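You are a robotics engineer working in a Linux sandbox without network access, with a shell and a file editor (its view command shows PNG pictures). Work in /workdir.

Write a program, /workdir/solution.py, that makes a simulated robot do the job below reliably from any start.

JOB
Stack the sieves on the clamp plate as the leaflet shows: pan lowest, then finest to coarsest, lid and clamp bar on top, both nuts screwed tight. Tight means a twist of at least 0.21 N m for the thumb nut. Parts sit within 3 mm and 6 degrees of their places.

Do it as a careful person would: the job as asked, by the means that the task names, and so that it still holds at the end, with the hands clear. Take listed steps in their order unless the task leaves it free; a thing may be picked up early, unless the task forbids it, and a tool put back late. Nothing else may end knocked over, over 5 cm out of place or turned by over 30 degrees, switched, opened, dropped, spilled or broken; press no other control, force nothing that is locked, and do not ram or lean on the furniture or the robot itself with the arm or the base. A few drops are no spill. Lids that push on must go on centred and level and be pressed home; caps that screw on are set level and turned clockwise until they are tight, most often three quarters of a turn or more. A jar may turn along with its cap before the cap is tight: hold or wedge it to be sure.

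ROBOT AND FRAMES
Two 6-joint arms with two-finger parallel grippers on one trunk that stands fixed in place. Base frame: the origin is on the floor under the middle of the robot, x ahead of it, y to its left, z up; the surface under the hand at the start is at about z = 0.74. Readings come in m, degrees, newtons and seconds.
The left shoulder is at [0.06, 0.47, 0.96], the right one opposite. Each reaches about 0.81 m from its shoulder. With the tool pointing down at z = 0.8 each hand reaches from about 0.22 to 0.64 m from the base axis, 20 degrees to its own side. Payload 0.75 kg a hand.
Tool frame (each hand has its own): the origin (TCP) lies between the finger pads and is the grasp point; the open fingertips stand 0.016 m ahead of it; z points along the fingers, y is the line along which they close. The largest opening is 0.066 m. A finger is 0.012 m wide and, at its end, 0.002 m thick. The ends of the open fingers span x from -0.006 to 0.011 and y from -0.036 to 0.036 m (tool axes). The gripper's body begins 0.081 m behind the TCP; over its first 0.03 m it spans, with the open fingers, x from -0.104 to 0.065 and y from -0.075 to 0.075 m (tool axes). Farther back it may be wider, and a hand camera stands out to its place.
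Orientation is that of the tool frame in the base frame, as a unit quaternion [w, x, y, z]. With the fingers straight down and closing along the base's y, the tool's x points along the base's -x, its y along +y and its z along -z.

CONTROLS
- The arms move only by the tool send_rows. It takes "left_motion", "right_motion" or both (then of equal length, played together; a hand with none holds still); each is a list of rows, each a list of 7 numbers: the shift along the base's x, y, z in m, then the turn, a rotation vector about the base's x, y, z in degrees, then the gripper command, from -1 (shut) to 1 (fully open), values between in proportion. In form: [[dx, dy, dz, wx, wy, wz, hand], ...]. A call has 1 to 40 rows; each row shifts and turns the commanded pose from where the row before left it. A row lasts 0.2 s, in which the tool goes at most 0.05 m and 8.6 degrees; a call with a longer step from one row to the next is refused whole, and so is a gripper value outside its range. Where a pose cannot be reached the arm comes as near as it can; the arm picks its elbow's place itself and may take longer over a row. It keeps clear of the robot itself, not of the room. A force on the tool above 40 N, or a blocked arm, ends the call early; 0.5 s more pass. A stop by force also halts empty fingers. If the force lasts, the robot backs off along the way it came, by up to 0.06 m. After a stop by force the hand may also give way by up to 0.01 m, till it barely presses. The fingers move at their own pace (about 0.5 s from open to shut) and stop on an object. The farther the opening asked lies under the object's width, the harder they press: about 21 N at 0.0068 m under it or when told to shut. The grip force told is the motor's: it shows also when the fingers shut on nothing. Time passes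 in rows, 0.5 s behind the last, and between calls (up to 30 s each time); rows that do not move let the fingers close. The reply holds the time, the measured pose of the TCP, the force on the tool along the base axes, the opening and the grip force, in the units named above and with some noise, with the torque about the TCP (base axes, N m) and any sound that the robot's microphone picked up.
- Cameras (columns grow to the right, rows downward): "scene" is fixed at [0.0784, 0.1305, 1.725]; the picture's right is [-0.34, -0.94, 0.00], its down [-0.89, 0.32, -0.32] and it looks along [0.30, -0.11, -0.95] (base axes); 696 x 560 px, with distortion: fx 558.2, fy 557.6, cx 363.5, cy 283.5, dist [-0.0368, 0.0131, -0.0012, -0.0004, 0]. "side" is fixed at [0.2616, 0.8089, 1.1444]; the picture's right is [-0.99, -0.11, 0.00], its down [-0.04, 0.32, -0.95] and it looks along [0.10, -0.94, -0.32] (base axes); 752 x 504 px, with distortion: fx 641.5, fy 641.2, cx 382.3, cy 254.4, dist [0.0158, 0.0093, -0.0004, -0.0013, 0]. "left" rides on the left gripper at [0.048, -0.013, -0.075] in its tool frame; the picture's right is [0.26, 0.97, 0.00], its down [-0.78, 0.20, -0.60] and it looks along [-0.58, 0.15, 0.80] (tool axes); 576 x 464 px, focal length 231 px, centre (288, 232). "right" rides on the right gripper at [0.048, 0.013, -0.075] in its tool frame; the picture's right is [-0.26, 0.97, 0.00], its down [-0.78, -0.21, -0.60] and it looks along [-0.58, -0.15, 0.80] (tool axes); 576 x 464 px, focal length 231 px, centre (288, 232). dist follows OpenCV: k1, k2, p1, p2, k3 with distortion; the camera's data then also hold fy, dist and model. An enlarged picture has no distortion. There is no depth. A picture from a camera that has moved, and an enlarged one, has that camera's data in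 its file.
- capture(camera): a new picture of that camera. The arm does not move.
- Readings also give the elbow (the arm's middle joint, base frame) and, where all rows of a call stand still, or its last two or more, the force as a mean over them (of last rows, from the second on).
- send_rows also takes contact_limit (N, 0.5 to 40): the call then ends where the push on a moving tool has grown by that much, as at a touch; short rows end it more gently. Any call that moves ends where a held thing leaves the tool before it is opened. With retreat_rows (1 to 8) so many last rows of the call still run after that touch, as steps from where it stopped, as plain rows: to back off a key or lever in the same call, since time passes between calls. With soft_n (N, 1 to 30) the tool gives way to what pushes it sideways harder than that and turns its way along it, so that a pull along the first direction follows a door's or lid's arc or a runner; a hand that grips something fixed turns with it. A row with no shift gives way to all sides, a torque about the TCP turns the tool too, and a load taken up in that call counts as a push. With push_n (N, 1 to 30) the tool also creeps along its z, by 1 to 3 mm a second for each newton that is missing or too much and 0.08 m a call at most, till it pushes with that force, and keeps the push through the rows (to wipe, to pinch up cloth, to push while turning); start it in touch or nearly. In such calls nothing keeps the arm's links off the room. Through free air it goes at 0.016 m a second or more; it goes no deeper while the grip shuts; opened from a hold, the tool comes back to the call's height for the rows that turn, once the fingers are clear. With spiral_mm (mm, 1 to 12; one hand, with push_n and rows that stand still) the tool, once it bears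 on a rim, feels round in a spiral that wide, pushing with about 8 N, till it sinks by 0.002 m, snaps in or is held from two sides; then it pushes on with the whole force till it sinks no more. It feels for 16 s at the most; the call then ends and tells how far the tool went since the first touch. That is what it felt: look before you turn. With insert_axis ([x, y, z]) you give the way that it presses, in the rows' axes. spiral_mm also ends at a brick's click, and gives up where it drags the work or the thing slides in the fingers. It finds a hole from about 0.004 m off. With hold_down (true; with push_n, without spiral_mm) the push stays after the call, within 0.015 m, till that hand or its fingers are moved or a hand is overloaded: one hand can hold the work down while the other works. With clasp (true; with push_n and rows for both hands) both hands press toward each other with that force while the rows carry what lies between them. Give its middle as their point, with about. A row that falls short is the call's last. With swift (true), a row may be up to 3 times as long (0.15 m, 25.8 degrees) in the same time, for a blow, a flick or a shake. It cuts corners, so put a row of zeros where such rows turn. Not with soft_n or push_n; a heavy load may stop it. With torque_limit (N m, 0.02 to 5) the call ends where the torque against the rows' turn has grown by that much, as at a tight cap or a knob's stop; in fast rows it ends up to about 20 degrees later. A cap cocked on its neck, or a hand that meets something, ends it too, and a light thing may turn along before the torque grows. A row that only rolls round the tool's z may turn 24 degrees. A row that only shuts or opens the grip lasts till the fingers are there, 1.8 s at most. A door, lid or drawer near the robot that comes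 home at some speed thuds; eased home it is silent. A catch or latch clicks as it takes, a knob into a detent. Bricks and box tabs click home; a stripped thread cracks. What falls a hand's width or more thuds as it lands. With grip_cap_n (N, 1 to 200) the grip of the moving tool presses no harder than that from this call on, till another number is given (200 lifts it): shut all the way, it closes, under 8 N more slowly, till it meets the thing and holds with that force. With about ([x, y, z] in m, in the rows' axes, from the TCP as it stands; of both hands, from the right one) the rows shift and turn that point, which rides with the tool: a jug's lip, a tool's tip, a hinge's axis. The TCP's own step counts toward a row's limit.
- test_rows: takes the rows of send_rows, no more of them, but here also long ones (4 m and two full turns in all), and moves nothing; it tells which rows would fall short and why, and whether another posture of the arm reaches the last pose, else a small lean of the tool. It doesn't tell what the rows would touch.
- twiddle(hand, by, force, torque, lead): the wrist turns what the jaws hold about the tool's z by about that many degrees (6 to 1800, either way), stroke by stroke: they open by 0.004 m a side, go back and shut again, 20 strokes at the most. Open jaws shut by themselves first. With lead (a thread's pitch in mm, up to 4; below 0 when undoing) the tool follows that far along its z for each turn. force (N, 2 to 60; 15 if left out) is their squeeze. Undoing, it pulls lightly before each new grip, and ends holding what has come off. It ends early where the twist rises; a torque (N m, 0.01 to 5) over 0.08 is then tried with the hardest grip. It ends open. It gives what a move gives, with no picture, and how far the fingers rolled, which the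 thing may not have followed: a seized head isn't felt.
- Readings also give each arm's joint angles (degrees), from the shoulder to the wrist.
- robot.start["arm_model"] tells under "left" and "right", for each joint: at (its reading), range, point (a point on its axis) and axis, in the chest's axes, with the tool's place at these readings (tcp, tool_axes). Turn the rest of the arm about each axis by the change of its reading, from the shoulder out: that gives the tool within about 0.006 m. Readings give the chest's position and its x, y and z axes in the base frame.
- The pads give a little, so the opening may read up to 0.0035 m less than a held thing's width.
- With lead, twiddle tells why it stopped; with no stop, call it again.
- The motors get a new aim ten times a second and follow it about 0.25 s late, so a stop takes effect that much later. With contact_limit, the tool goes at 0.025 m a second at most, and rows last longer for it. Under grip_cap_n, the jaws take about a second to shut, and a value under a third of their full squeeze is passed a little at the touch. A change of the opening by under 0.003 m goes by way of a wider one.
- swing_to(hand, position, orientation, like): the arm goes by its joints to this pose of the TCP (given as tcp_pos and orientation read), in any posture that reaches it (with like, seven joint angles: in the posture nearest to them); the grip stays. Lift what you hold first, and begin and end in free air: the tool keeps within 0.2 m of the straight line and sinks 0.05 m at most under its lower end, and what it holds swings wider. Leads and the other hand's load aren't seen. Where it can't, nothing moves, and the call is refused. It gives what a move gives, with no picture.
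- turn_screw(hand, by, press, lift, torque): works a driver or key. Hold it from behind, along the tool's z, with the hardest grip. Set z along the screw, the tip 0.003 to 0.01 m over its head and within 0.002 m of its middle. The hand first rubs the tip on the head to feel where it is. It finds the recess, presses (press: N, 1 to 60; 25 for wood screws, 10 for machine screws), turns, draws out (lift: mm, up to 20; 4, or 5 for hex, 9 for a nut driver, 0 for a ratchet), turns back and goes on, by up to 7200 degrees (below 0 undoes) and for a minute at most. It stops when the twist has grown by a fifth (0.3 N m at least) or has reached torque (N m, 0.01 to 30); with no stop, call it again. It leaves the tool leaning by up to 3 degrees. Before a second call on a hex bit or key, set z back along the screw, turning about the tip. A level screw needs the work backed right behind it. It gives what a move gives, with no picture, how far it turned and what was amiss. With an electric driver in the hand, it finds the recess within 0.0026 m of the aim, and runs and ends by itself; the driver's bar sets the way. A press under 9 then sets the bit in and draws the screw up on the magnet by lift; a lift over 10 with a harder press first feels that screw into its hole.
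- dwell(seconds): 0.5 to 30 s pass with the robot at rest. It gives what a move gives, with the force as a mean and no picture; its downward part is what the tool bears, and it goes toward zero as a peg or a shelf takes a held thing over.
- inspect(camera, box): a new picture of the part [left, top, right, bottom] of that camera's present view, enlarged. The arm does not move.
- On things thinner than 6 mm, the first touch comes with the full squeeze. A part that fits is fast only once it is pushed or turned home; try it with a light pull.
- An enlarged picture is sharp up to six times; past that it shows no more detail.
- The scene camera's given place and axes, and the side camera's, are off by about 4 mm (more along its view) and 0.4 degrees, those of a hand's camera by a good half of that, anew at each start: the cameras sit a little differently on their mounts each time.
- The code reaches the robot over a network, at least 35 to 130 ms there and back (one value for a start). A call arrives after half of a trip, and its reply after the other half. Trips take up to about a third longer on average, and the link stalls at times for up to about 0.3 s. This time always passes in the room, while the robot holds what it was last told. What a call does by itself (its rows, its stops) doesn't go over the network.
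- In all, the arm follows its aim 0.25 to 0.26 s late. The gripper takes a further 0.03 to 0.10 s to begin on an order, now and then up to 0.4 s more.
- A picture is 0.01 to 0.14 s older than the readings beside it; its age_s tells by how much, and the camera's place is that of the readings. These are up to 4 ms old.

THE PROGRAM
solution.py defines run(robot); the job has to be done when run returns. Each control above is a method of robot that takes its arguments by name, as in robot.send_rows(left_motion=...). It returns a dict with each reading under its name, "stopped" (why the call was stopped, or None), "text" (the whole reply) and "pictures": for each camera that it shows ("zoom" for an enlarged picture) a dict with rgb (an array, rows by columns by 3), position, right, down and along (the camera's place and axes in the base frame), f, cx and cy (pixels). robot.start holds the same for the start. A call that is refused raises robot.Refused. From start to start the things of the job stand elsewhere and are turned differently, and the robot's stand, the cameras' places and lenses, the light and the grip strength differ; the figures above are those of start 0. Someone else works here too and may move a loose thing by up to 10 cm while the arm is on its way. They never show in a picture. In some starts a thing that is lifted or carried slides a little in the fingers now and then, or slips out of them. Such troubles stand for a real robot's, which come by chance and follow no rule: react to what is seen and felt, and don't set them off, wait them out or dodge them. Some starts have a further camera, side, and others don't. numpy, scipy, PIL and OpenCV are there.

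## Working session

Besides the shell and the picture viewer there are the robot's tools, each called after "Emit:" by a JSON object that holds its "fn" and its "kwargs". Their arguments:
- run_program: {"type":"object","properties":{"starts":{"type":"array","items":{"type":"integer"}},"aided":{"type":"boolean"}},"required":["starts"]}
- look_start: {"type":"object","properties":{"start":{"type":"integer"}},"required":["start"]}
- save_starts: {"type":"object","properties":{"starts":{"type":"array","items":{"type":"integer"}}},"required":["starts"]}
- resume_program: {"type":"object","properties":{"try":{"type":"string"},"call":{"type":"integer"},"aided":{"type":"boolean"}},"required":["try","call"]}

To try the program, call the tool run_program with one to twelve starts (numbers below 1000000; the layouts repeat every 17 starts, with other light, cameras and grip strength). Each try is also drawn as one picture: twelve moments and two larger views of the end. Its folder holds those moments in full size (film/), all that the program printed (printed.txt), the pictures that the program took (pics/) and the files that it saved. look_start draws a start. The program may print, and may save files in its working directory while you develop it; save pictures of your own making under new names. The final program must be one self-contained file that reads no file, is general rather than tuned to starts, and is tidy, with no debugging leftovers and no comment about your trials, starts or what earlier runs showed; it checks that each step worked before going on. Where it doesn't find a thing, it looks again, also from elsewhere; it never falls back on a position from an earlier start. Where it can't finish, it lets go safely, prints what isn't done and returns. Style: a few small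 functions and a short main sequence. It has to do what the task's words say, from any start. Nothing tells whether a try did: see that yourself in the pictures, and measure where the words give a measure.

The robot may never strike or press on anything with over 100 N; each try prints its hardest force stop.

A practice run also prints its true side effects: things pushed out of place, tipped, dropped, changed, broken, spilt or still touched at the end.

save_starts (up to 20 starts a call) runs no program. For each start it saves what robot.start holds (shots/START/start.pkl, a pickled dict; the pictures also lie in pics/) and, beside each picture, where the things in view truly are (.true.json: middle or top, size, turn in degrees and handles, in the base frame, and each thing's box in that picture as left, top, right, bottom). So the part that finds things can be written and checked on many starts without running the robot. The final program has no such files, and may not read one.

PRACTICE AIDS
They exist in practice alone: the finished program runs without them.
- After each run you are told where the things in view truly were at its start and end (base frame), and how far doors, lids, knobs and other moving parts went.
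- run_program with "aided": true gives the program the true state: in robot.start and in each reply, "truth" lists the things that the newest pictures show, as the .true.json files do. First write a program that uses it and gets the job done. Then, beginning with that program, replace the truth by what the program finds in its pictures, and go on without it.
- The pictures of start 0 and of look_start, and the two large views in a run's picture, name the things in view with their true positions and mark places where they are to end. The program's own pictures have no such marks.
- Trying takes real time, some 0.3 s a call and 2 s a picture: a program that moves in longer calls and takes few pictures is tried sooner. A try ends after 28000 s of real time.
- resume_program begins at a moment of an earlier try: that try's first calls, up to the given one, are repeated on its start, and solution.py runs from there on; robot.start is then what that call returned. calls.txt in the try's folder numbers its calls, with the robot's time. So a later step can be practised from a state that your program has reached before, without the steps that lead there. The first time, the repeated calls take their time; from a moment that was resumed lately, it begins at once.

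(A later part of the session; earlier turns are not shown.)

```bash
cd /workdir && cat src/d_*.py src/e_*.py src/f_*.py
```

```text
# ---------------------------------------------------------------- the arms

UPPER_ARM, FOREARM, HAND, KINK = 0.30585, 0.3, 0.19974, 0.19595
WIDEST = 0.066
# The joint ranges that are used: clear of the stops, of a straight elbow and of a straight wrist.
LOWEST, HIGHEST = np.array([[-120, -70, 30, -130, 12, -150], [120, 66, 168, 130, 120, 150]]) * DEG
# How far the joints' zeros, the shoulder's pose and the hand's pose may be from what the readings assume.
ERROR_SIZES = np.r_[[2.2 * DEG] * 6, [7 * MM] * 3, [0.5 * DEG] * 3, [0.8 * MM] * 3, [0.2 * DEG] * 3]
SAG = spread(0.35, 0.08)
BIAS_LIMIT = np.r_[[0.02] * 3, [4 * DEG] * 3]


def links(q):
    """The frames of an arm's six links from its shoulder; the last one is the tool's."""
    a, b, c, d, e, f = np.moveaxis(q, -1, 0)
    steps = (turn("z", a), turn("y", b + KINK - np.pi / 2), shift(UPPER_ARM) @ turn("y", c - KINK),
             shift(FOREARM) @ turn("x", d), turn("y", e), turn("x", f) @ shift(HAND) @ turn("y", np.pi / 2))
    return list(itertools.accumulate(steps, np.matmul))


def solve(T):
    """The joint angles for tool poses from the shoulder; the elbow is straight where they are too far."""
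    wrist = T[..., :3, 3] - HAND * T[..., :3, 2]
    far = norm(wrist, axis=-1)
    bend = np.arccos(np.clip((far ** 2 - UPPER_ARM ** 2 - FOREARM ** 2) / (2 * UPPER_ARM * FOREARM), -1, 1))
    rise = np.arcsin(wrist[..., 2] / far) + np.arctan2(FOREARM * np.sin(bend), UPPER_ARM + FOREARM * np.cos(bend))
    waist = np.arctan2(wrist[..., 1], wrist[..., 0])
    W = turn("y", rise - bend) @ turn("z", -waist) @ T @ turn("y", -np.pi / 2)
    return np.stack([waist, np.pi / 2 - rise - KINK, bend + KINK, np.arctan2(W[..., 1, 0], -W[..., 2, 0]),
                     np.arccos(np.clip(W[..., 0, 0], -1, 1)), np.arctan2(W[..., 0, 1], W[..., 0, 2])], axis=-1)


def jacobian(q):
    frames = links(q)
    return np.array([lever(frames[-1][:3, 3] - F[:3, 3])[:, 3:] @ F[:3, axis]
                     for F, axis in zip(frames, (2, 1, 1, 0, 1, 2))]).T


def friction(q):
    """About how far each joint trails its command."""
    reach = norm(links(q)[-1][:2, 3])
    return np.array([0.15, max(1.85 * reach - 0.2, 0.4), 0.36, 0.15, 0.15, 0.08]) * DEG


def hand_at(point, heading, lean):
    """The tool with its fingertips at point, pointing down and, by lean, toward heading."""
    return pose(p=point) @ turn("z", heading) @ turn("y", np.pi - lean) @ pose(p=-TIPS)


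class Arm:
    """An arm that is moved by true poses: it learns how its readings err and how its joints trail."""

    def __init__(self, robot, name):
        self.robot, self.name, self.side = robot, name, 1 if name == "left" else -1
        start = robot.start
        self.shoulder = pose(p=np.add(start["chest position"], start["arm_model"][name]["point"][1]))
        self.errors, self.error_cov, self.sightings = np.zeros(18), np.diag(ERROR_SIZES ** 2), []
        self.sag, self.bias = np.zeros(6), np.zeros(6)
        self.opening, self.part, self.hold = WIDEST, None, None
        self.parking = hand_at(self.shoulder[:3, 3] + (0.2, 0.06 * self.side, 0.07), 0, 0)
        self.note(start)
        self.command = links(self.q)[-1]
        self.lens = View(start["pictures"][name])
        self.mount = self.given_mount = inv(self.shoulder @ self.command) @ self.lens.T

    def note(self, reply):
        R = Rotation.from_quat(np.roll(reply[self.name + "_orientation"], -1)).as_matrix()
        self.q = solve(inv(self.shoulder) @ pose(R, reply[self.name + "_tcp_pos"]))
        self.width, self.reply = reply[self.name + "_width"], reply

    def ends(self):
        return moved(self.shoulder, self.errors[6:12]), moved(np.eye(4), self.errors[12:] + self.sag)

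    def tool(self, q=None):
        """The tool's true pose at these readings, or now."""
        base, tip = self.ends()
        return base @ links((self.q if q is None else q) + self.errors[:6])[-1] @ tip

    def joints(self, T):
        """The readings at which the tool truly is at T."""
        base, tip = self.ends()
        return solve(inv(base) @ T @ inv(tip)) - self.errors[:6]

    def leeway(self, T):
        """How far the joints are from the ends of their ranges at these poses."""
        q = self.joints(T)
        return np.minimum(np.minimum(q, q + self.errors[:6]) - LOWEST, HIGHEST - q).min(-1)

    def clearance(self, T, things, width, load=None):
        """The gap between the things and the hand at each pose; load: more points, in the tool's frame."""
        camera = np.array([55, -15 * self.side, -85, 14])
        balls = np.vstack([*both_fingers(FINGER_BALLS, width), np.vstack([HAND_BALLS, camera]) * MM])
        if load is not None:
            balls = np.vstack([balls, np.c_[load, np.zeros(len(load))]])
        points = balls[:, :3] @ np.swapaxes(T[..., :3, :3], -1, -2) + T[..., None, :3, 3]
        return (distance(points, things) - balls[:, 3]).min(-1)

    def error_effect(self, q):
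        """How the errors move the hand's camera, as a step in its own frame."""
        T = self.tool(q)
        J = np.hstack([jacobian(q + self.errors[:6]), lever(T[:3, 3] - self.shoulder[:3, 3]),
                       np.kron(np.eye(2), T[:3, :3])])
        return into_camera(T @ self.mount, T[:3, 3]) @ J

    def learn(self, found):
        """Takes in a fit of the fixed things. What the errors don't explain is kept as the present sag."""
        self.sag, noise = np.zeros(6), inv(found.info + inv(spread(50, 20)))
        self.sightings.append((self.q, found.T, noise))
        for _ in range(3):
            info, pull = np.diag(ERROR_SIZES ** -2.0), -self.errors / ERROR_SIZES ** 2
            for q, T, noise in self.sightings:
                J, miss = self.error_effect(q), step_to(np.eye(4), inv(T @ self.tool(q) @ self.mount))
                weight = inv(noise + J[:, 12:] @ SAG @ J[:, 12:].T)
                trust = 1 / (1 + miss @ weight @ miss / 30) if len(self.sightings) > 6 else 1
                info, pull = info + trust * J.T @ weight @ J, pull + trust * J.T @ weight @ miss
            self.error_cov = inv(info)
            self.errors = self.errors + self.error_cov @ pull
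        self.sag = SAG @ J[:, 12:].T @ weight @ miss

    def picture(self, box=None):
        """What the hand's camera shows, or that part of it, with the fingers blocked out."""
        view = photograph(self.robot, self.name, box)
        self.q = solve(inv(self.shoulder) @ view.T @ inv(self.given_mount))
        view.T = self.tool() @ self.mount
        for piece in FINGER_CORNERS:
            for corners in view.pixels(apply(inv(self.mount), both_fingers(piece, self.width))):
                cv2.fillConvexPoly(view.blocked, cv2.convexHull(corners.astype(np.int32)), 1)
        return view

    def close_up(self, shape, T):
        """A picture of a part at T; that of a nut is enlarged."""
        self.lens.T = self.tool() @ self.mount
        return self.picture(self.lens.box(apply(T, (0, 0, 0.01)), 0.03) if shape is NUT else None)

    def send(self, commands, **options):
        """Sends commanded poses as rows, more of them where a step is too long."""
        rows = []
        for T in commands:
            step, self.command = step_to(self.command, T), T
            count = int(max(norm(step[:3]) / 0.048, norm(step[3:]) / (8.4 * DEG))) + 1
            rows += [np.r_[step[:3] / count, step[3:] / count / DEG, 2 * self.opening / WIDEST - 1].tolist()] * count
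        for first in range(0, len(rows), 40):
            self.note(self.robot.send_rows(**{self.name + "_motion": rows[first:first + 40]}, **options))
            if self.reply["stopped"]:
                self.halt(self.reply["stopped"])

    def halt(self, why):
        """After a stop or a row that fell short, the robot goes on from where the tool is."""
        log("HALT", why, self.reply[self.name + "_joint angles"], self.reply[self.name + "_contact_force"])  #DBG
        self.command = links(self.q)[-1]
        raise Trouble(why)

    def follow(self, path, free=True, **options):
        """Goes along true poses. A joint is led by its friction while it moves, and then left to stick.

        Moves through free air teach the rest of the arm's lag.
        """
        targets, start = self.joints(np.asarray(path)), self.q
        aims, last, sense = [], start, np.zeros(6)
        for q in targets:
            going = np.abs(q - last) > 0.035 * DEG
            sense, last = np.where(going, np.sign(q - last), sense), np.where(going, q, last)
            aims.append(q + sense * friction(q))
        far = np.abs(targets[-1] - start).max()
        aims += aims[-1:] * (3 if far > 8 * DEG else 1) + [targets[-1]]
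        self.send([moved(T, self.bias) for T in links(np.array(aims))[-1]], **options)
        miss = step_to(links(self.q)[-1], links(targets[-1])[-1])
        trace(self, start, targets[-1])  #DBG
        if norm(miss[:3]) > 0.025 or norm(miss[3:]) > 8 * DEG:
            self.bias = np.zeros(6)
            self.halt(f"the {self.name} arm fell short")
        if free:
            gain = np.clip(max(far / (8 * DEG), norm(miss[:3]) / 0.008), 0.25, 0.9)
            self.bias = np.clip(self.bias + gain * miss, -BIAS_LIMIT, BIAS_LIMIT)

    def move(self, T, pace=0.5, **options):
        self.follow(line(self.tool(), T, pace), **options)

    def nudge(self, point, spot, **options):
        """Brings a point of the tool to a spot close by, without the wrist."""
        T = self.tool()
        J = lever(T[:3, :3] @ point) @ jacobian(self.q)
        self.follow([self.tool(self.q + np.r_[np.linalg.solve(J[:3, :3], spot - apply(T, point)), 0, 0, 0])], **options)

    def settle(self, T, point=TIPS, within=0.6 * MM):
        """Moves to T, and on until that point of the tool is on its spot."""
        self.move(T)
        bias = self.bias
        for _ in range(10):
            off = apply(self.tool(), point) - apply(T, point)
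            if norm(off[:2]) < within and abs(off[2]) < 1.5 * within:
                break
            if norm((self.bias - bias)[:3]) > 9 * MM:
                raise Trouble(f"something is in the {self.name} hand's way")
            self.nudge(point, apply(T, point))

    def grip(self, opening, force=200):
        self.opening = opening
        self.send([self.command] * 2, grip_cap_n=force)

    def holds(self):
        return self.opening == 0 and self.width > 0.6 * MM
# ---------------------------------------------------------------- the bench

# The sieves from the lowest up, with the hue of the band that the leaflet shows on each, and its spread.
BAND_HUES = {"finest sieve": (224, 18), "fine sieve": (138, 25), "medium sieve": (47, 14),
             "coarse sieve": (21, 11), "coarsest sieve": (356, 14)}
NUT_ENTRY, NUT_SEAT = 0.0034, 0.174


@dataclass(eq=False)
class Part:
    """A loose part: its seat on the stand, how deep it sinks into that, and its pose, if that is known."""
    name: str
    shape: Shape
    seat: np.ndarray
    depth: float
    T: np.ndarray = None
    placed: bool = False


def kit():
    """The parts in the order in which they go on."""
    stack = [("pan", PAN), *((name, SIEVE) for name in BAND_HUES), ("lid", LID)]
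    return ([Part(*part, shift(z=0.001 + i * (SIEVE_HEIGHT - SKIRT)), SKIRT) for i, part in enumerate(stack)]
            + [Part("clamp bar", BAR, shift(z=NUT_SEAT - BAR_HEIGHT), ROD_TOP - NUT_SEAT + BAR_HEIGHT)]
            + [Part(name, NUT, shift(0, y, ROD_TOP - NUT_ENTRY), NUT_ENTRY)
               for name, y in (("left nut", ROD_Y), ("right nut", -ROD_Y))])


class Bench:
    """What is known of the room: the board, the stand (the plate with its rods) and the parts."""

    def __init__(self, robot):
        self.robot, self.arms, self.parts = robot, [Arm(robot, "left"), Arm(robot, "right")], kit()
        self.trunk, self.board, self.stand, self.camera_error = pose(p=robot.start["chest position"]), None, None, 0

    def picture(self, box=None):
        view = photograph(self.robot, "scene", box)
        view.T[2, 3] += self.camera_error
        return view

    def built(self):
        return self.things(*(part for part in self.parts if not part.placed))

    def things(self, *but):
        return [(STAND, self.stand)] + [(p.shape, p.T) for p in self.parts if p.T is not None and p not in but]

    def obstacles(self, *but):
        return [(TRUNK, self.trunk)] + [(shape, self.board) for shape in (BOARD, BAR_RESTS, LEAFLET)] + self.things(*but)

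    def move_stand(self, T):
        """Takes note if the stand, with all that is on it, has clearly moved to T."""
        change = level(T, self.stand[2, 3]) @ inv(self.stand)
        corners = apply(self.stand, hull(STAND))
        log("stand moved", norm(apply(change, corners) - corners, axis=1).max() / MM)  #DBG
        if norm(apply(change, corners) - corners, axis=1).max() > 2 * MM:
            self.stand = change @ self.stand
            for part in self.parts:
                part.T = change @ part.T if part.placed else part.T
# ---------------------------------------------------------------- finding things with the scene camera

def overhead(view):
    """What the camera would show of the table if it looked straight down, at 2 mm a pixel."""
    x, y, z = view.T[:3, 3]
    f, cx, cy = np.array([z - TABLE_TOP, 0.7 - y, 0.8 - x]) / 0.002
    axes = np.array([[0, -1, 0], [-1, 0, 0], [0, 0, -1]])
    u, v = np.meshgrid(np.arange(700) + 0.5 - cx, np.arange(330) + 0.5 - cy)
    source = view.pixels(np.dstack([u, v, f + 0 * u]) @ axes @ view.T[:3, :3]).astype(np.float32)
    rgb = cv2.remap(view.rgb, source, None, cv2.INTER_CUBIC, borderMode=cv2.BORDER_REPLICATE)
    return View(dict(zip(("right", "down", "along"), axes), rgb=rgb, position=(x, y, z), f=f, cx=cx, cy=cy))


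def sweep(plan, shape, z, yaws=(0,)):
    """Level poses at height z, the best first, at which the overhead picture has the edges of a shape's top."""
    top, eye = shape.solids[0][3], plan.T[:3, 3]
    scores = []
    for yaw in yaws:
        T = inv(plan.T) @ shift(*eye[:2], z) @ turn("z", yaw)
        edges = Edges(plan, T, [(shape, np.eye(4))], margin=-np.inf, gap=3.0)
        px, normal, _ = (a[np.abs(edges.points[:, 2] - top) < 1.5 * MM] for a in edges.project(T))
        bins = np.round(np.arctan2(normal[:, 1], normal[:, 0]) * 12 / np.pi).astype(int) % 12
        offsets = np.round(plan.centre - px).astype(int)
        scores.append(sum(np.roll(plan.edge_map(2)[i], by, (1, 0)) for i, by in zip(bins, offsets)) / len(bins))
    peaks = np.max(scores, 0)
    while peaks.max() > 0.12:
        v, u = np.unravel_index(peaks.argmax(), peaks.shape)
        spot = apply(plan.T, plan.ray((u, v)) * (eye[2] - z - top))
        yield shift(*spot[:2], z) @ turn("z", yaws[np.argmax([score[v, u] for score in scores])])
        cv2.circle(peaks, (int(u), int(v)), int(shape.solids[0][4] / 0.0013), 0, -1)


def postures(bench, shape, top):
    """Poses in which a part may rest with the middle of its top there: level, or tipped over the board's edge."""
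    spot = apply(inv(bench.board), top[:3, 3])[:2]
    out = bench.board[:3, :2] @ (spot - np.clip(spot, 0.015 - BOARD_HALF, BOARD_HALF - 0.015))
    tilts = [0] if not 0 < norm(out) < 0.06 else [0, 16, 32, 47] if shape is NUT else [0, 13]
    axis = np.cross(UP, out) / (norm(out) + 1e-9)
    return [moved(top, np.r_[0, 0, 0, axis * a * DEG]) @ shift(z=-shape.solids[0][3]) for a in tilts]


def band_colours(view, T):
    """How well the wall of a hollow part at T suits each sieve's coloured band, and the plain pan."""
    angle, z = (a.ravel() for a in np.meshgrid(np.arange(0, 360, 3) * DEG, np.linspace(0.013, 0.026, 6)))
    outward = np.c_[np.cos(angle), np.sin(angle), 0 * z]
    T = inv(view.T) @ T
    points = apply(T, RIM * outward + np.outer(z, UP))
    facing = (points * (outward @ T[:3, :3].T)).sum(1) < -0.05 * norm(points, axis=1)
    u, v = view.pixels(points[facing & view.shows(points)]).round().astype(int).T
    if len(u) < 20:
        return {}
    sample = view.rgb[::4, ::4].reshape(-1, 3) + 1.0
    white = np.median(sample / sample.mean(1, keepdims=True), 0)
    hue, saturation, _ = cv2.cvtColor(np.float32([view.rgb[v, u] / white]), cv2.COLOR_RGB2HSV)[0].T
    shares = {name: np.mean((saturation > 0.35) & (abs((hue - middle + 180) % 360 - 180) < width))
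              for name, (middle, width) in BAND_HUES.items()}
    log("band", len(u), np.round(list(shares.values()), 2), np.median((hue[saturation > 0.35] + 60) % 360 - 60) if (saturation > 0.35).any() else None)  #DBG
    return {"pan": 0.2 - max(shares.values()), **shares}


def recognise(bench, view, shapes, top):
    """The first of the shapes that fits with its top on the ray through that of this pose, and where."""
    for shape in shapes:
        ray = (top - view.T)[:3, 3]
        lower = pose(p=ray / ray[2] * (shape.solids[0][3] - shapes[0].solids[0][3])) @ top
        score, T = best(locate(view, shape, T, (4, 5), bench.built()) for T in postures(bench, shape, lower))
        if score > 0.48:
            return [(shape, T, band_colours(view, T) if shape.hollow else {})]
    return []


def match(parts, sightings):
    """Gives the parts the places seen, by shape, by colour and by where they last were."""
    worth = np.zeros((len(parts), len(sightings)))
    for (i, part), (j, (shape, T, colours)) in itertools.product(enumerate(parts), enumerate(sightings)):
        if shape is part.shape or shape.hollow and part.shape.hollow:
            stayed = part.T is not None and norm((part.T - T)[:3, 3]) < 0.02
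            worth[i, j] = 0.1 + 0.15 * stayed + colours.get(part.name, 0) - 0.3 * max(colours.values(), default=0)
    for i, j in zip(*linear_sum_assignment(np.maximum(worth, 0), maximize=True)):
        if worth[i, j] > 0:
            parts[i].T = sightings[j][1]


def spot_parts(bench, take, parts):
    """Looks for these parts with a camera; take gives its picture, or a box of it enlarged."""
    view, sightings = take(), []
    plan = overhead(view)
    known = [(LEAFLET, bench.board)] + bench.things(*parts)
    for shapes, yaws in (((SIEVE, PAN, LID), [0]), ((BAR,), np.arange(0, 180, 5) * DEG), ((NUT,), [0])):
        missing, spare = sum(part.shape in shapes for part in parts), 3
        for T in sweep(plan, shapes[0], bench.board[2, 3], yaws):
            if not missing or not spare:
                break
            taken = distance(T[:3, 3] + 0.007 * UP, known + [seen[:2] for seen in sightings]) < 0.012
            if not taken and view.shows(apply(inv(view.T), [T[:3, 3]]))[0]:
                top = T @ shift(z=shapes[0].solids[0][3])
                seen = recognise(bench, take(view.box(top[:3, 3], 0.08)), shapes, top)
                sightings, missing, spare = sightings + seen, missing - len(seen), spare - (not seen)
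    match(parts, sightings)
    log("spotted", [(part.name, part.T is not None and part.T[:3, 3].round(3).tolist()) for part in parts])  #DBG


def find_stand(bench):
    """Finds plate and board. The plate's known height also tells how high the scene camera truly is."""
    view, z = bench.picture(), TABLE_TOP + BOARD_HEIGHT + PLATE_HEIGHT
    plan = overhead(view)
    for T in itertools.islice(sweep(plan, STAND, z, np.arange(-88, 90, 4) * DEG), 5):
        load = [(shape, T @ inv(bench.stand) @ place) for shape, place in bench.built()[1:]]
        score, T = locate(bench.picture(view.box(apply(T, (0, 0, 0.06)), 0.14)), STAND, T, ((5, 5, 8), (0.4, 0.4, 3)), load)
        if score > 0.45:
            break
    else:
        raise Trouble("the scene camera doesn't show the clamp plate")
    if bench.board is None:
        boards = sweep(plan, BOARD, T[2, 3] - PLATE_HEIGHT, np.arange(-15, 16) * DEG)
        bench.board = level(next((B for B in boards if norm((B - T)[:2, 3]) < 0.14), T), z - PLATE_HEIGHT)
        bench.camera_error, bench.stand = z - T[2, 3], level(T, z)
    bench.move_stand(T)


def survey(bench):
    """With the arms out of the way, looks where the stand and the loose parts are."""
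    find_stand(bench)
    spot_parts(bench, bench.picture, [part for part in bench.parts if not part.placed])
```

```bash
cd /workdir && cat src/g_*.py src/h_*.py
```

```text
# ---------------------------------------------------------------- getting about

def exits(arm, bench, T):
    """Straight ways out from T: up, and then none, toward the shoulder or away from the rods."""
    home = (arm.shoulder - T)[:3, 3] * (1, 1, 0)
    sideways = [0 * UP] + [far * way for way in (home / norm(home), -bench.stand[:3, 0]) for far in (0.06, 0.11, 0.16)]
    return [line(T, pose(p=aside + lift * UP) @ T, 0.4) for aside in sideways for lift in (0, 0.02, 0.05, 0.1, 0.18)]


def route(arm, bench, target, gap=0.014):
    """The shortest of some ways to target that keep the hand and its load clear, as three legs."""
    things, clutter = bench.obstacles(arm.part), (BOARD, shift(z=SIEVE_HEIGHT) @ bench.board)
    load = apply(arm.hold, hull(arm.part.shape)) if arm.part else None

    def clearance(path, *more):
        return arm.clearance(path, things + list(more), max(arm.width, arm.opening), load).min()

    def ways_out(T):
        least = min(gap, clearance(T) - 1.5 * MM)
        return [way for way in exits(arm, bench, T) if arm.leeway(way).min() > min(arm.leeway(T) - DEG, 0)
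                and clearance(way) > least and clearance(way[-1], clutter) > gap]

    def length(pair):
        return norm(np.diff([T[:3, 3] for T in (here, pair[0][-1], pair[1][-1], target)], axis=0), axis=1) @ (1.1, 1, 1.1)

    here = arm.tool()
    for out, back in sorted(itertools.product(ways_out(here), ways_out(target)), key=length):
        a, b = arm.joints(out[-1]), arm.joints(back[-1])
        arc = arm.tool(np.linspace(a, b, int(np.abs((b - a) / (1, 1, 1, 3, 2, 3)).max() / DEG) + 2))
        if clearance(arc, clutter) > gap:
            return [leg[::-3][::-1] for leg in (out, arc, np.r_[back[::-1], [target]])]
    if gap > 0.008:
        return route(arm, bench, target, gap / 2)
    raise Trouble(f"the {arm.name} arm finds no free way")


def go(arm, bench, target):
    for leg in route(arm, bench, target):
        if (np.abs(step_to(arm.tool(), leg[-1])) > np.repeat((4 * MM, 2 * DEG), 3)).any():
            arm.follow(leg)


def park(bench, but=None):
    """Takes the hands out of each other's way and out of the scene camera's view."""
    for arm in bench.arms:
        if arm is not but and norm((arm.tool() - arm.parking)[:3, 3]) > 0.05:
            go(arm, bench, arm.parking)


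def travel(arm, bench, target):
    park(bench, but=arm)
    go(arm, bench, target)


def sight(arm, bench, view):
    """Learns from the stand in a hand's picture where that hand truly is."""
    J = arm.error_effect(arm.q)
    cov = 2 * J @ arm.error_cov @ J.T + 4 * J[:, 12:] @ SAG @ J[:, 12:].T
    screens = bench.things(arm.part)[1:] + ([(arm.part.shape, arm.tool() @ arm.hold)] if arm.part else [])
    found = fit(view, inv(view.T), cov, [(STAND, bench.stand)], screens)
    before = arm.tool()  #DBG
    if found.score > 0.35:
        arm.learn(found)
    show(view, found.T, [(STAND, bench.stand)], screens, f"sight {found.score:.2f} {mmdeg(step_to(before, arm.tool()))} sag {mmdeg(arm.sag)}")  #DBG
    return found.score > 0.35


def find_mount(arm, view):
    """Fits the open fingers, which tells where the hand's camera truly sits."""
    fingers = Shape([], [], list(both_fingers(FINGER_EDGES, arm.width).reshape(-1, 2, 3)), [])
    view.blocked[:], view.maps = 0, {}
    return fit(view, inv(arm.given_mount), spread(3, 0.05), [(fingers, np.eye(4))])


def lookouts(arm, bench):
    """Poses, well clear of everything, from which the hand's camera has the plate and the rods in view."""
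    rng, middle = np.random.default_rng(0), bench.stand[:3, 3]
    heading = bearing(middle - arm.shoulder[:3, 3])
    poses = np.array([hand_at(middle + rng.uniform((-0.2, 0, 0.09), (-0.04, 0.2, 0.26)) * (1, arm.side, 1),
                              heading + rng.uniform(-0.9, 0.9), rng.uniform(0.1, 0.9)) for _ in range(1500)])
    poses = poses[(arm.leeway(poses) > 8 * DEG) & (arm.clearance(poses, bench.obstacles(), WIDEST) > 0.05)]
    marks = apply(bench.stand, list(itertools.product((-0.04, 0.04), (-ROD_Y, ROD_Y), (0, 0.02, 0.1))))
    view = arm.picture()
    seen = np.array([view.shows(apply(inv(T @ arm.mount), marks), 25).mean() for T in poses])
    return poses[np.argsort(-seen, kind="stable")[:60]]


def calibrate(arm, bench):
    """Looks at the stand from those poses where the hand's true pose is least known."""
    poses, mounts = list(lookouts(arm, bench)), []
    for _ in range(14):
        doubts = [np.linalg.det(J @ arm.error_cov @ J.T + spread(0.5, 0.1))
                  for J in (arm.error_effect(arm.joints(T)) for T in poses)]
        travel(arm, bench, poses.pop(np.argmax(doubts) if arm.sightings else 0))
        view = arm.picture()
        sight(arm, bench, view)
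        mounts.append(find_mount(arm, view))
        log("mount", round(mounts[-1].score, 2), mmdeg(step_to(arm.given_mount, inv(mounts[-1].T))))  #DBG
        arm.mount = inv(max(mounts, key=lambda found: found.merit).T)
        if len(arm.sightings) >= 7:
            return
    raise Trouble(f"the {arm.name} hand's camera doesn't find the plate")


def search(bench, part):
    """Looks with the hands' cameras, from several places, for a part that the scene camera didn't show."""
    for arm in bench.arms:
        for T in [arm.parking, *lookouts(arm, bench)[::15]]:
            travel(arm, bench, T)
            spot_parts(bench, arm.picture, [other for other in bench.parts if other.T is None])
            if part.T is not None:
                return
    raise Trouble(f"the {part.name} can't be found")
# ---------------------------------------------------------------- choosing how to take hold

HOVER = 0.026


@dataclass
class Grasp:
    """The tool's pose in a part's frame, and the opening to come and go with."""
    T: np.ndarray
    opening: float


def grasps(shape):
    """Sieves are wider than the hand opens and are pinched by their wall; the lid is taken by its knob."""
    for lean in np.arange(10, 61, 5) * DEG:
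        if shape.hollow:
            for y in (RIM - WALL / 2, WALL / 2 - RIM):
                yield Grasp(hand_at((0.005 * np.tan(lean), y, SIEVE_HEIGHT - 0.0105 * np.cos(lean)), 0, lean), 0.016)
        else:
            z, width = (0.018, 0.018) if shape is LID else (0.003, 0.036) if shape is BAR else (0.011, 2 * NUT_RADIUS)
            yield Grasp(turn("z", np.pi / 2) @ hand_at((0.002 * np.sin(lean), 0, z), 0, lean), width + 0.015)


def present_grasp(arm):
    return Grasp(inv(arm.hold), next(grasps(arm.part.shape)).opening)


def stances(arm, bench, part, T, grasp):
    """The tool's poses round the part at T, and the room that the joints and the hand have at each: 1 is ample."""
    poses = T @ turn("z", np.arange(0, 360, 180 if part.shape is BAR else 5) * DEG) @ grasp.T
    room = np.minimum(arm.leeway(poses), arm.leeway(shift(z=HOVER) @ poses)) / (10 * DEG)
    for lift in (0.004, HOVER):
        gaps = arm.clearance(shift(z=lift) @ poses[room > 0], bench.obstacles(part), grasp.opening)
        room[room > 0] = np.minimum(room[room > 0], gaps / 0.008)
    return poses, np.minimum(room, 1)


def best_stance(arm, bench, part, T, grasp, like=None):
    """The merit of the easiest of these poses, which is below zero if there is none, and that pose."""
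    poses, room = stances(arm, bench, part, T, grasp)
    q = arm.joints(poses)
    strain = np.abs(q) @ (0, 0, 0, 0.1, 0, 0.08) if like is None else 0.9 * np.tanh(norm(q - arm.joints(like), axis=1))
    return best(zip(np.where(room > 0.1, 1 + room - strain, -1), poses))


def stance(arm, bench, part, T, grasp, like=None):
    merit, T = best_stance(arm, bench, part, T, grasp, like)
    if merit < 0:
        raise Trouble(f"the {arm.name} hand has no room with the {part.name}")
    return T


def best_grasp(bench, part, *places):
    """The merit of the arm and the grasp that serve best for the part at all these places, and those two."""
    return best((min(best_stance(arm, bench, part, T, grasp)[0] for T in places) - 0.3 * grasp.T[2, 2], arm, grasp)
                for arm in bench.arms for grasp in grasps(part.shape))


def free_spots(bench, part, near):
    """Places on the board with room for the part, the nearest to a point first."""
    things = [(BAR_RESTS, bench.board)] + bench.things(part)
    spots = [bench.board @ shift(x, y) for x in np.linspace(-0.11, 0.1, 12) for y in np.linspace(-0.26, 0.26, 27)]
    spots = [T for T in spots if distance(apply(T, hull(part.shape)), things).min() > 0.014]
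    return sorted(spots, key=lambda T: norm(T[:3, 3] - near))


# ---------------------------------------------------------------- picking and placing

def look_at(arm, bench, part, doubt):
    view = arm.close_up(part.shape, part.T)
    score, part.T = locate(view, part.shape, part.T, doubt, bench.things(part))
    if score < 0.35:
        part.T, part.placed = None, False
        raise Trouble(f"the {part.name} isn't where it was")
    return view


def check_band(bench, part, view):
    colours = band_colours(view, part.T)
    other = max(bench.parts, key=lambda other: colours.get(other.name, -1))
    if colours and other is not part:
        part.T, other.T = (None, other.T) if other.placed else (other.T, part.T)
        raise Trouble(f"this is the {other.name}, not the {part.name}")


def check_hold(arm):
    """Finds how the part lies in the fingers; it may have swung about the pads."""
    view = arm.close_up(arm.part.shape, arm.tool() @ arm.hold)
    for swing in (0, -20, 20, -40, 40) if arm.holds() else ():
        guess = arm.tool() @ pose(p=TIPS) @ turn("y", swing * DEG) @ pose(p=-TIPS) @ arm.hold
        score, T = locate(view, arm.part.shape, guess, (3, 5))
        if score > 0.4:
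            arm.hold = inv(arm.tool()) @ T
            return view
    raise Trouble(f"the {arm.part.name} isn't in the fingers as it should be")


def pick(arm, bench, part, grasp):
    arm.opening = grasp.opening
    T = stance(arm, bench, part, part.T, grasp)
    travel(arm, bench, shift(z=0.05) @ T @ shift(z=-0.01))
    view = look_at(arm, bench, part, (6, 6))
    if part.shape.hollow:
        check_band(bench, part, view)
    T = stance(arm, bench, part, part.T, grasp, like=T)
    arm.move(pose(p=HOVER * part.T[:3, 2]) @ T)
    look_at(arm, bench, part, (3, 3))
    T = stance(arm, bench, part, part.T, grasp, like=T)
    arm.settle(pose(p=0.7 * HOVER * part.T[:3, 2]) @ T, within=2 * MM)
    arm.settle(T, within=0.9 * MM)
    log("at grasp", mmdeg(step_to(T, arm.tool())))  #DBG
    arm.grip(0)
    log("shut", mmdeg(step_to(T, arm.tool())), arm.width, arm.reply[arm.name + "_finger_force"])  #DBG
    arm.part, arm.hold = part, inv(arm.tool()) @ part.T
    arm.move(shift(z=HOVER) @ T)
    check_hold(arm)


def lower(arm, spot, depth):
    """Lowers the held part gently; tells whether it has sunk into a seat of this depth."""
    for height in np.arange(depth - MM, -4.1 * MM, -3 * MM):
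        arm.nudge(arm.hold[:3, 3], spot + height * UP, free=False)
        above = (arm.tool() @ arm.hold)[2, 3] - spot[2]
        log("down", round(height / MM), mmdeg((arm.tool() @ arm.hold)[:3, 3] - spot))  #DBG
        if above < MM or above - height > 6 * MM:
            break
    return above < 0.55 * depth


def release(arm):
    grasp, arm.part.T, arm.part = present_grasp(arm), arm.tool() @ arm.hold, None
    arm.grip(grasp.opening)
    arm.move(shift(z=HOVER) @ arm.tool())


def set_down(arm, bench, spots):
    """Leaves the held part at the first of these spots that the arm reaches with it."""
    for spot in spots:
        merit, T = best_stance(arm, bench, arm.part, spot, present_grasp(arm))
        if merit > 0:
            travel(arm, bench, shift(z=HOVER) @ T)
            arm.move(shift(z=0.012) @ T)
            lower(arm, spot[:3, 3], 0.009)
            return release(arm)
    raise Trouble(f"there is no place to set the {arm.part.name} down")


def seat(arm, bench):
    """Brings the held part into its seat. Where it catches on the rim, tries again a little to the side."""
    part, T = arm.part, None
    for aside in [0, 0] + list(1.5 * MM * np.exp(1j * np.arange(5) * 0.8 * np.pi)):
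        T = stance(arm, bench, part, bench.stand @ part.seat, present_grasp(arm), like=T)
        goal = T @ arm.hold
        travel(arm, bench, shift(z=part.depth + 0.016) @ T)
        part.T, view = goal, check_hold(arm)
        if not sight(arm, bench, arm.picture() if part.shape is NUT else view):
            raise Trouble("the clamp plate isn't where it was")
        spot = shift(aside.real, aside.imag) @ goal
        arm.settle(shift(z=part.depth + 0.003) @ spot @ inv(arm.hold), arm.hold[:3, 3])
        log("above", mmdeg(step_to(spot, arm.tool() @ arm.hold)))  #DBG
        if lower(arm, spot[:3, 3], part.depth):
            return
        arm.move(shift(z=0.016) @ arm.tool())
    raise Trouble(f"the {part.name} doesn't go into its seat")


def fetch(bench, part):
    """Picks the part up so that it can be seated; if no hand can do both, one brings it nearer first."""
    if part.T is None:
        search(bench, part)
    goal = bench.stand @ part.seat
    merit, arm, grasp = best_grasp(bench, part, part.T, goal)
    log("==", part.name, round(merit, 2), arm.name, round(180 - tilt(grasp.T) / DEG))  #DBG
    if merit < 1.3:
        ways = [(min(best_grasp(bench, part, spot, T)[0] for T in (part.T, goal)), spot)
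                for spot in free_spots(bench, part, bench.trunk[:3, 3])[:36:3]]
        better, spot = best(ways + [(merit + 0.2, None)])
        log("relay", better, spot)  #DBG
        if spot is not None and better > 0:
            _, arm, grasp = best_grasp(bench, part, part.T, spot)
            pick(arm, bench, part, grasp)
            set_down(arm, bench, free_spots(bench, part, spot[:3, 3]))
            merit, arm, grasp = best_grasp(bench, part, part.T, goal)
    if merit < 0:
        raise Trouble(f"no hand can bring the {part.name} to its seat")
    pick(arm, bench, part, grasp)
    return arm


def place(bench, part):
    """Puts a part on the stand and sees that it sits there. A nut gets its first turn."""
    arm = fetch(bench, part)
    seat(arm, bench)
    if part.shape is NUT:
        start_thread(arm, bench)
    release(arm)
    look_at(arm, bench, part, (2, 3))
    off = (part.T - bench.stand @ part.seat)[:3, 3]
    log("left", mmdeg(off), round(tilt(part.T) / DEG, 1))  #DBG
    if norm(off[:2]) > 3.5 * MM or abs(off[2]) > 2.5 * MM or tilt(part.T) > (3.5 if part.shape.hollow else 6) * DEG:
        raise Trouble(f"the {part.name} doesn't sit properly")
    part.placed = True
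```

```bash
cd /workdir && cat src/i_*.py src/j_*.py dbg.py
```

```text
# ---------------------------------------------------------------- the nuts

TWISTS = (0.22, 0.27, 0.31, 0.35)  # The first of these is tight; the others add a margin where the grip allows it.
LIGHT_GRIP, NUT_OPENING = 6, 0.042


def widest_stroke(arm, bench, nut, grasp):
    """The tool's poses in the nut's frame, 5 degrees apart, in the widest easy clockwise stroke round it."""
    T = level(bench.stand @ nut.seat, bench.stand[2, 3] + NUT_SEAT + 0.002)
    poses, room = stances(arm, bench, nut, T, grasp)
    order = np.roll(np.arange(len(room)), -room.argmin())[::-1]
    runs = [list(run) for ample, run in itertools.groupby(order, lambda i: room[i] > 0.3) if ample]
    stroke = poses[max(runs, key=len, default=[])]
    while len(stroke) > 27 or len(stroke) > 16 and arm.leeway(stroke[[0, -1]]).min() < 14 * DEG:
        stroke = stroke[1:] if arm.leeway(stroke[0]) < arm.leeway(stroke[-1]) else stroke[:-1]
    return pose(p=-T[:3, 3]) @ stroke


def start_thread(arm, bench):
    """Turns the nut that the hand has set on its rod as far as the arm easily can, pressing lightly."""
    T = level(arm.tool() @ arm.hold, (bench.stand @ arm.part.seat)[2, 3] - 2 * MM)
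    path = T @ turn("z", -np.arange(5, 95, 5) * DEG) @ inv(arm.hold)
    easy = (arm.leeway(path) > 6 * DEG) & (arm.clearance(path, bench.obstacles(arm.part), NUT_OPENING) > 0)
    log("start thread", np.cumprod(easy).sum() * 5)  #DBG
    arm.follow(path[:max(np.cumprod(easy).sum(), 1)], free=False)


def reach_nut(bench, nut):
    """Brings the open hand that turns this nut best round it. Gives that arm and its stroke."""
    strokes = [(arm, widest_stroke(arm, bench, nut, grasp)) for arm in bench.arms for grasp in grasps(NUT)]
    _, arm, stroke = best((len(s) and len(s) - 40 * s[0, 2, 2], arm, s) for arm, s in strokes)
    log("stroke", arm.name, len(stroke), len(stroke) and 180 - tilt(stroke[0]) / DEG)  #DBG
    if len(stroke) < 4:
        raise Trouble(f"no hand has room to turn the {nut.name}")
    arm.opening = NUT_OPENING
    travel(arm, bench, pose(p=nut.T[:3, 3] + HOVER * UP) @ stroke[len(stroke) // 2])
    sight(arm, bench, arm.picture())
    look_at(arm, bench, nut, (3, 2))
    arm.settle(pose(p=nut.T[:3, 3]) @ stroke[len(stroke) // 2], within=2 * MM)
    return arm, stroke


def nut_gap(arm, bench, nut):
    """How far the nut is above its place on the level bar."""
    look_at(arm, bench, nut, (2, 2))
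    log("gap", mmdeg(nut.T[:3, 3] - apply(bench.stand, (0, nut.seat[1, 3], NUT_SEAT))))  #DBG
    return nut.T[2, 3] - bench.stand[2, 3] - NUT_SEAT


def turn_nut(arm, nut, stroke, force, twist):
    """One stroke: back round the nut, grip, turn and let go. Tells whether the nut withstood the twist."""
    path = pose(p=nut.T[:3, 3]) @ stroke
    here = norm(path[:, :3, :3] - arm.tool()[:3, :3], axis=(1, 2)).argmin()
    arm.follow(path[:here + 1:3][::-1])
    arm.grip(0, force)
    if not arm.holds():
        nut.placed = False
        raise Trouble(f"the {nut.name} isn't between the fingers")
    try:
        arm.follow(path[1:], free=False, torque_limit=twist)
        return False
    except Trouble as stop:
        if not any(word in str(stop) for word in ("torque", "left the tool")):
            raise
        return "torque" in str(stop)
    finally:
        arm.grip(NUT_OPENING)


def run_down(bench, nut):
    """Spins a nut down till it meets the level bar, and no farther: alone it would tip the bar."""
    arm, stroke = reach_nut(bench, nut)
    lead = PITCH * (len(stroke) - 1) / 72
    for _ in range(14):
        gap = nut_gap(arm, bench, nut)
        if gap < 0.3 * MM:
            return
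        for _ in range(int(np.clip(0.8 * gap / lead, 1, 1.7 * MM / lead))):
            turn_nut(arm, nut, stroke, LIGHT_GRIP, TWISTS[0])
            nut.T = shift(z=-lead) @ nut.T
    raise Trouble(f"the {nut.name} doesn't run down its rod")


def tighten(bench, nut):
    """Turns a nut in short, firm strokes against ever higher twists."""
    arm, stroke = reach_nut(bench, nut)
    stroke = stroke[max(len(stroke) // 2 - 6, 0):][:12]
    for twist in TWISTS:
        log("twist", twist)  #DBG
        if not any(turn_nut(arm, nut, stroke, 200, twist) for _ in range(20 if twist == TWISTS[0] else 3)):
            break
    if abs(nut_gap(arm, bench, nut)) > 3 * MM or twist == TWISTS[0]:
        raise Trouble(f"the {nut.name} isn't tight on the bar")
# ---------------------------------------------------------------- the job

def get_ready(bench):
    """Clears the scene camera's view, finds the things and learns where the hands truly are."""
    if bench.board is None:
        for arm in bench.arms:
            arm.move(arm.parking, pace=1.5)
        survey(bench)
    for arm in bench.arms:
        calibrate(arm, bench)


def clear_hands(bench):
    """Sets down what a hand still holds, and takes both hands away."""
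    for arm in bench.arms:
        if arm.part and arm.holds():
            set_down(arm, bench, free_spots(bench, arm.part, arm.tool()[:3, 3]))
        elif arm.part:
            arm.part = None
    park(bench)


def attempt(bench, step, *args):
    """Does a step; where it goes wrong, clears the hands, looks at everything anew and tries again."""
    for tries in range(6):
        try:
            if tries and bench.board is not None:
                clear_hands(bench)
                survey(bench)
            return step(bench, *args)
        except (Trouble, bench.robot.Refused) as trouble:
            print("Setback:", trouble)
            log("TROUBLE", trouble, tb())  #DBG
    raise Trouble("too many setbacks")


def put_on(bench, part):
    if not part.placed:
        place(bench, part)
    if part.shape is NUT:
        run_down(bench, part)


def run(robot):
    robot = Spy(robot)  #DBG
    bench = Bench(robot)
    bench = resumed(robot, bench)  #DBG
    steps = [("finding the kit", get_ready)]
    steps += [(f"putting on the {part.name}", put_on, part) for part in bench.parts]
    steps += [(f"tightening the {nut.name}", tighten, nut) for nut in reversed(bench.parts) if nut.shape is NUT]
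    steps = steps[-bench.__dict__.get("left", 99):]  #DBG
    try:
        while steps:
            save(bench, len(steps), steps[0][0])  #DBG
            attempt(bench, *steps[0][1:])
            steps.pop(0)
    except Trouble:
        print("Not done:", ", ".join(step[0] for step in steps))
    with contextlib.suppress(Trouble):
        if bench.board is not None:
            attempt(bench, clear_hands)
    final(bench)  #DBG
import time as _time, pickle, os
np.set_printoptions(suppress=True,linewidth=200,precision=2)
_n=[0]
def mmdeg(s): return '[%s]'%' '.join('%.1f'%x for x in np.array(s)/np.r_[[MM]*3,[DEG]*3][:len(s)])
def log(*a):
    with open('log.txt','a') as f: print('%.0f'%_time.process_time(),*a,file=f)
def show(view,T,things,screens,text,s=1.3):
    im=(255*(view.rgb/255)**.7).astype(np.uint8)[:,:,::-1].copy()
    im=cv2.resize(im,None,fx=s,fy=s,interpolation=cv2.INTER_CUBIC)
    if things:
      e=Edges(view,T,things,screens)
      if len(e.points):
        px,n,J=e.project(T); o,w,_=e.match(T,1.0)
        for p,k in zip(px,w*np.exp(-.5*o**2)): cv2.circle(im,tuple(int(round(((x+.5)*s-.5)*8)) for x in p),8,((0,255,0) if k>.4 else (0,0,255)),-1,cv2.LINE_AA,3)
    if view.T[2,3]<1.4 and abs(view.T[1,3])<.7: im=im[::-1,::-1].copy()
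    _n[0]+=1; cv2.putText(im,text,(4,im.shape[0]-8),0,.6,(0,255,255),2); cv2.imwrite('d%03d.jpg'%_n[0],im,[1,80]); log('d%03d'%_n[0],text)
def truth_bench(bench,truth):
    nuts=['left nut','right nut']
    for t in truth:
        n=t['name'];c=np.array(t['centre']);c[2]-=t['size'][2]/2
        if 'board' in n or 'leaf' in n or 'plate' in n: continue
        if 'bar' in n: bench.stand=shift(c[0]+.125,c[1],.768);bench.board=bench.stand@shift(-.03,0,-.018)
        n={'sieve pan':'pan','sieve lid':'lid'}.get(n,n)
        if 'nut' in n: n=nuts.pop()
        [p for p in bench.parts if p.name==n][0].T=shift(*c)
def tb():
    import traceback,sys
    return '>'.join(f.name for f in traceback.extract_tb(sys.exc_info()[2]))
def save(bench,left,what):
    f='state%d.pkl'%bench.robot.n;log('#####',f,what,'t=',getattr(bench.robot,'__dict__').get('last',{}).get('time_s'),_time.strftime('%H:%M:%S'))
    pickle.dump(dict(n=bench.robot.n,left=left,stand=bench.stand,board=bench.board,camera_error=bench.camera_error,trunk=bench.trunk,parts=[(p.T,p.placed) for p in bench.parts],arms=[{k:v for k,v in a.__dict__.items() if k not in('robot','part','lens','reply')} for a in bench.arms]),open(f,'wb'))
def resumed(robot,b):
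    if 'STATE' not in globals(): return b
    d=pickle.loads(STATE);robot.n=d['n']
    for k in ('left','stand','board','camera_error','trunk'): setattr(b,k,d[k])
    for p,(T,x) in zip(b.parts,d['parts']): p.T,p.placed=T,x
    for a,x in zip(b.arms,d['arms']): a.__dict__.update(x)
    return b
def final(bench):
    save(bench,0,'end')
    if bench.stand is not None:
        for c in ('scene','side'):
            try: v=photograph(bench.robot,c);cv2.imwrite('end_%s.jpg'%c,photograph(bench.robot,c,v.box(apply(bench.stand,(0,0,.1)),.13)).rgb[:,:,::-1])
            except bench.robot.Refused: pass
class Spy:
    def __init__(s,r): 
        s.r=r;s.n=0;s.start=dict(r.start);s.Refused=r.Refused
        if 'STATE' in globals():
            p=dict(f=231,cx=288,cy=232,right=[1,0,0],down=[0,1,0],along=[0,0,1],position=[0,0,0],rgb=np.zeros((464,576,3),np.uint8))
            s.start.update({'pictures':dict(left=p,right=p),'chest position':[0,0,.96],'arm_model':{k:dict(point=[0,[.06,y,0]]) for k,y in(('left',.47),('right',-.47))}})
    def __getattr__(s,k):
        def call(**kw):
            s.n+=1;o=getattr(s.r,k)(**kw);s.last=o
            x=[l for l in o['text'].split('\n') if not l.startswith(('left_','right_','time_s','chest','left joints allow','right joints allow'))]
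            if x and k not in('capture','inspect'): log('TEXT',s.n,x)
            return o
        return call
def trace(a,q0,qt):
    f=lambda x:' '.join('%.2f'%v for v in x)
    with open('trace.txt','a') as o: print(a.name[0],f(qt/DEG),'|',f((qt-q0)/DEG),'|',f((a.q-qt)/DEG),'|',f(step_to(links(qt)[-1],links(a.q)[-1])[:3]/MM),'|',f(a.bias/np.repeat((MM,DEG),3)),file=o)
```

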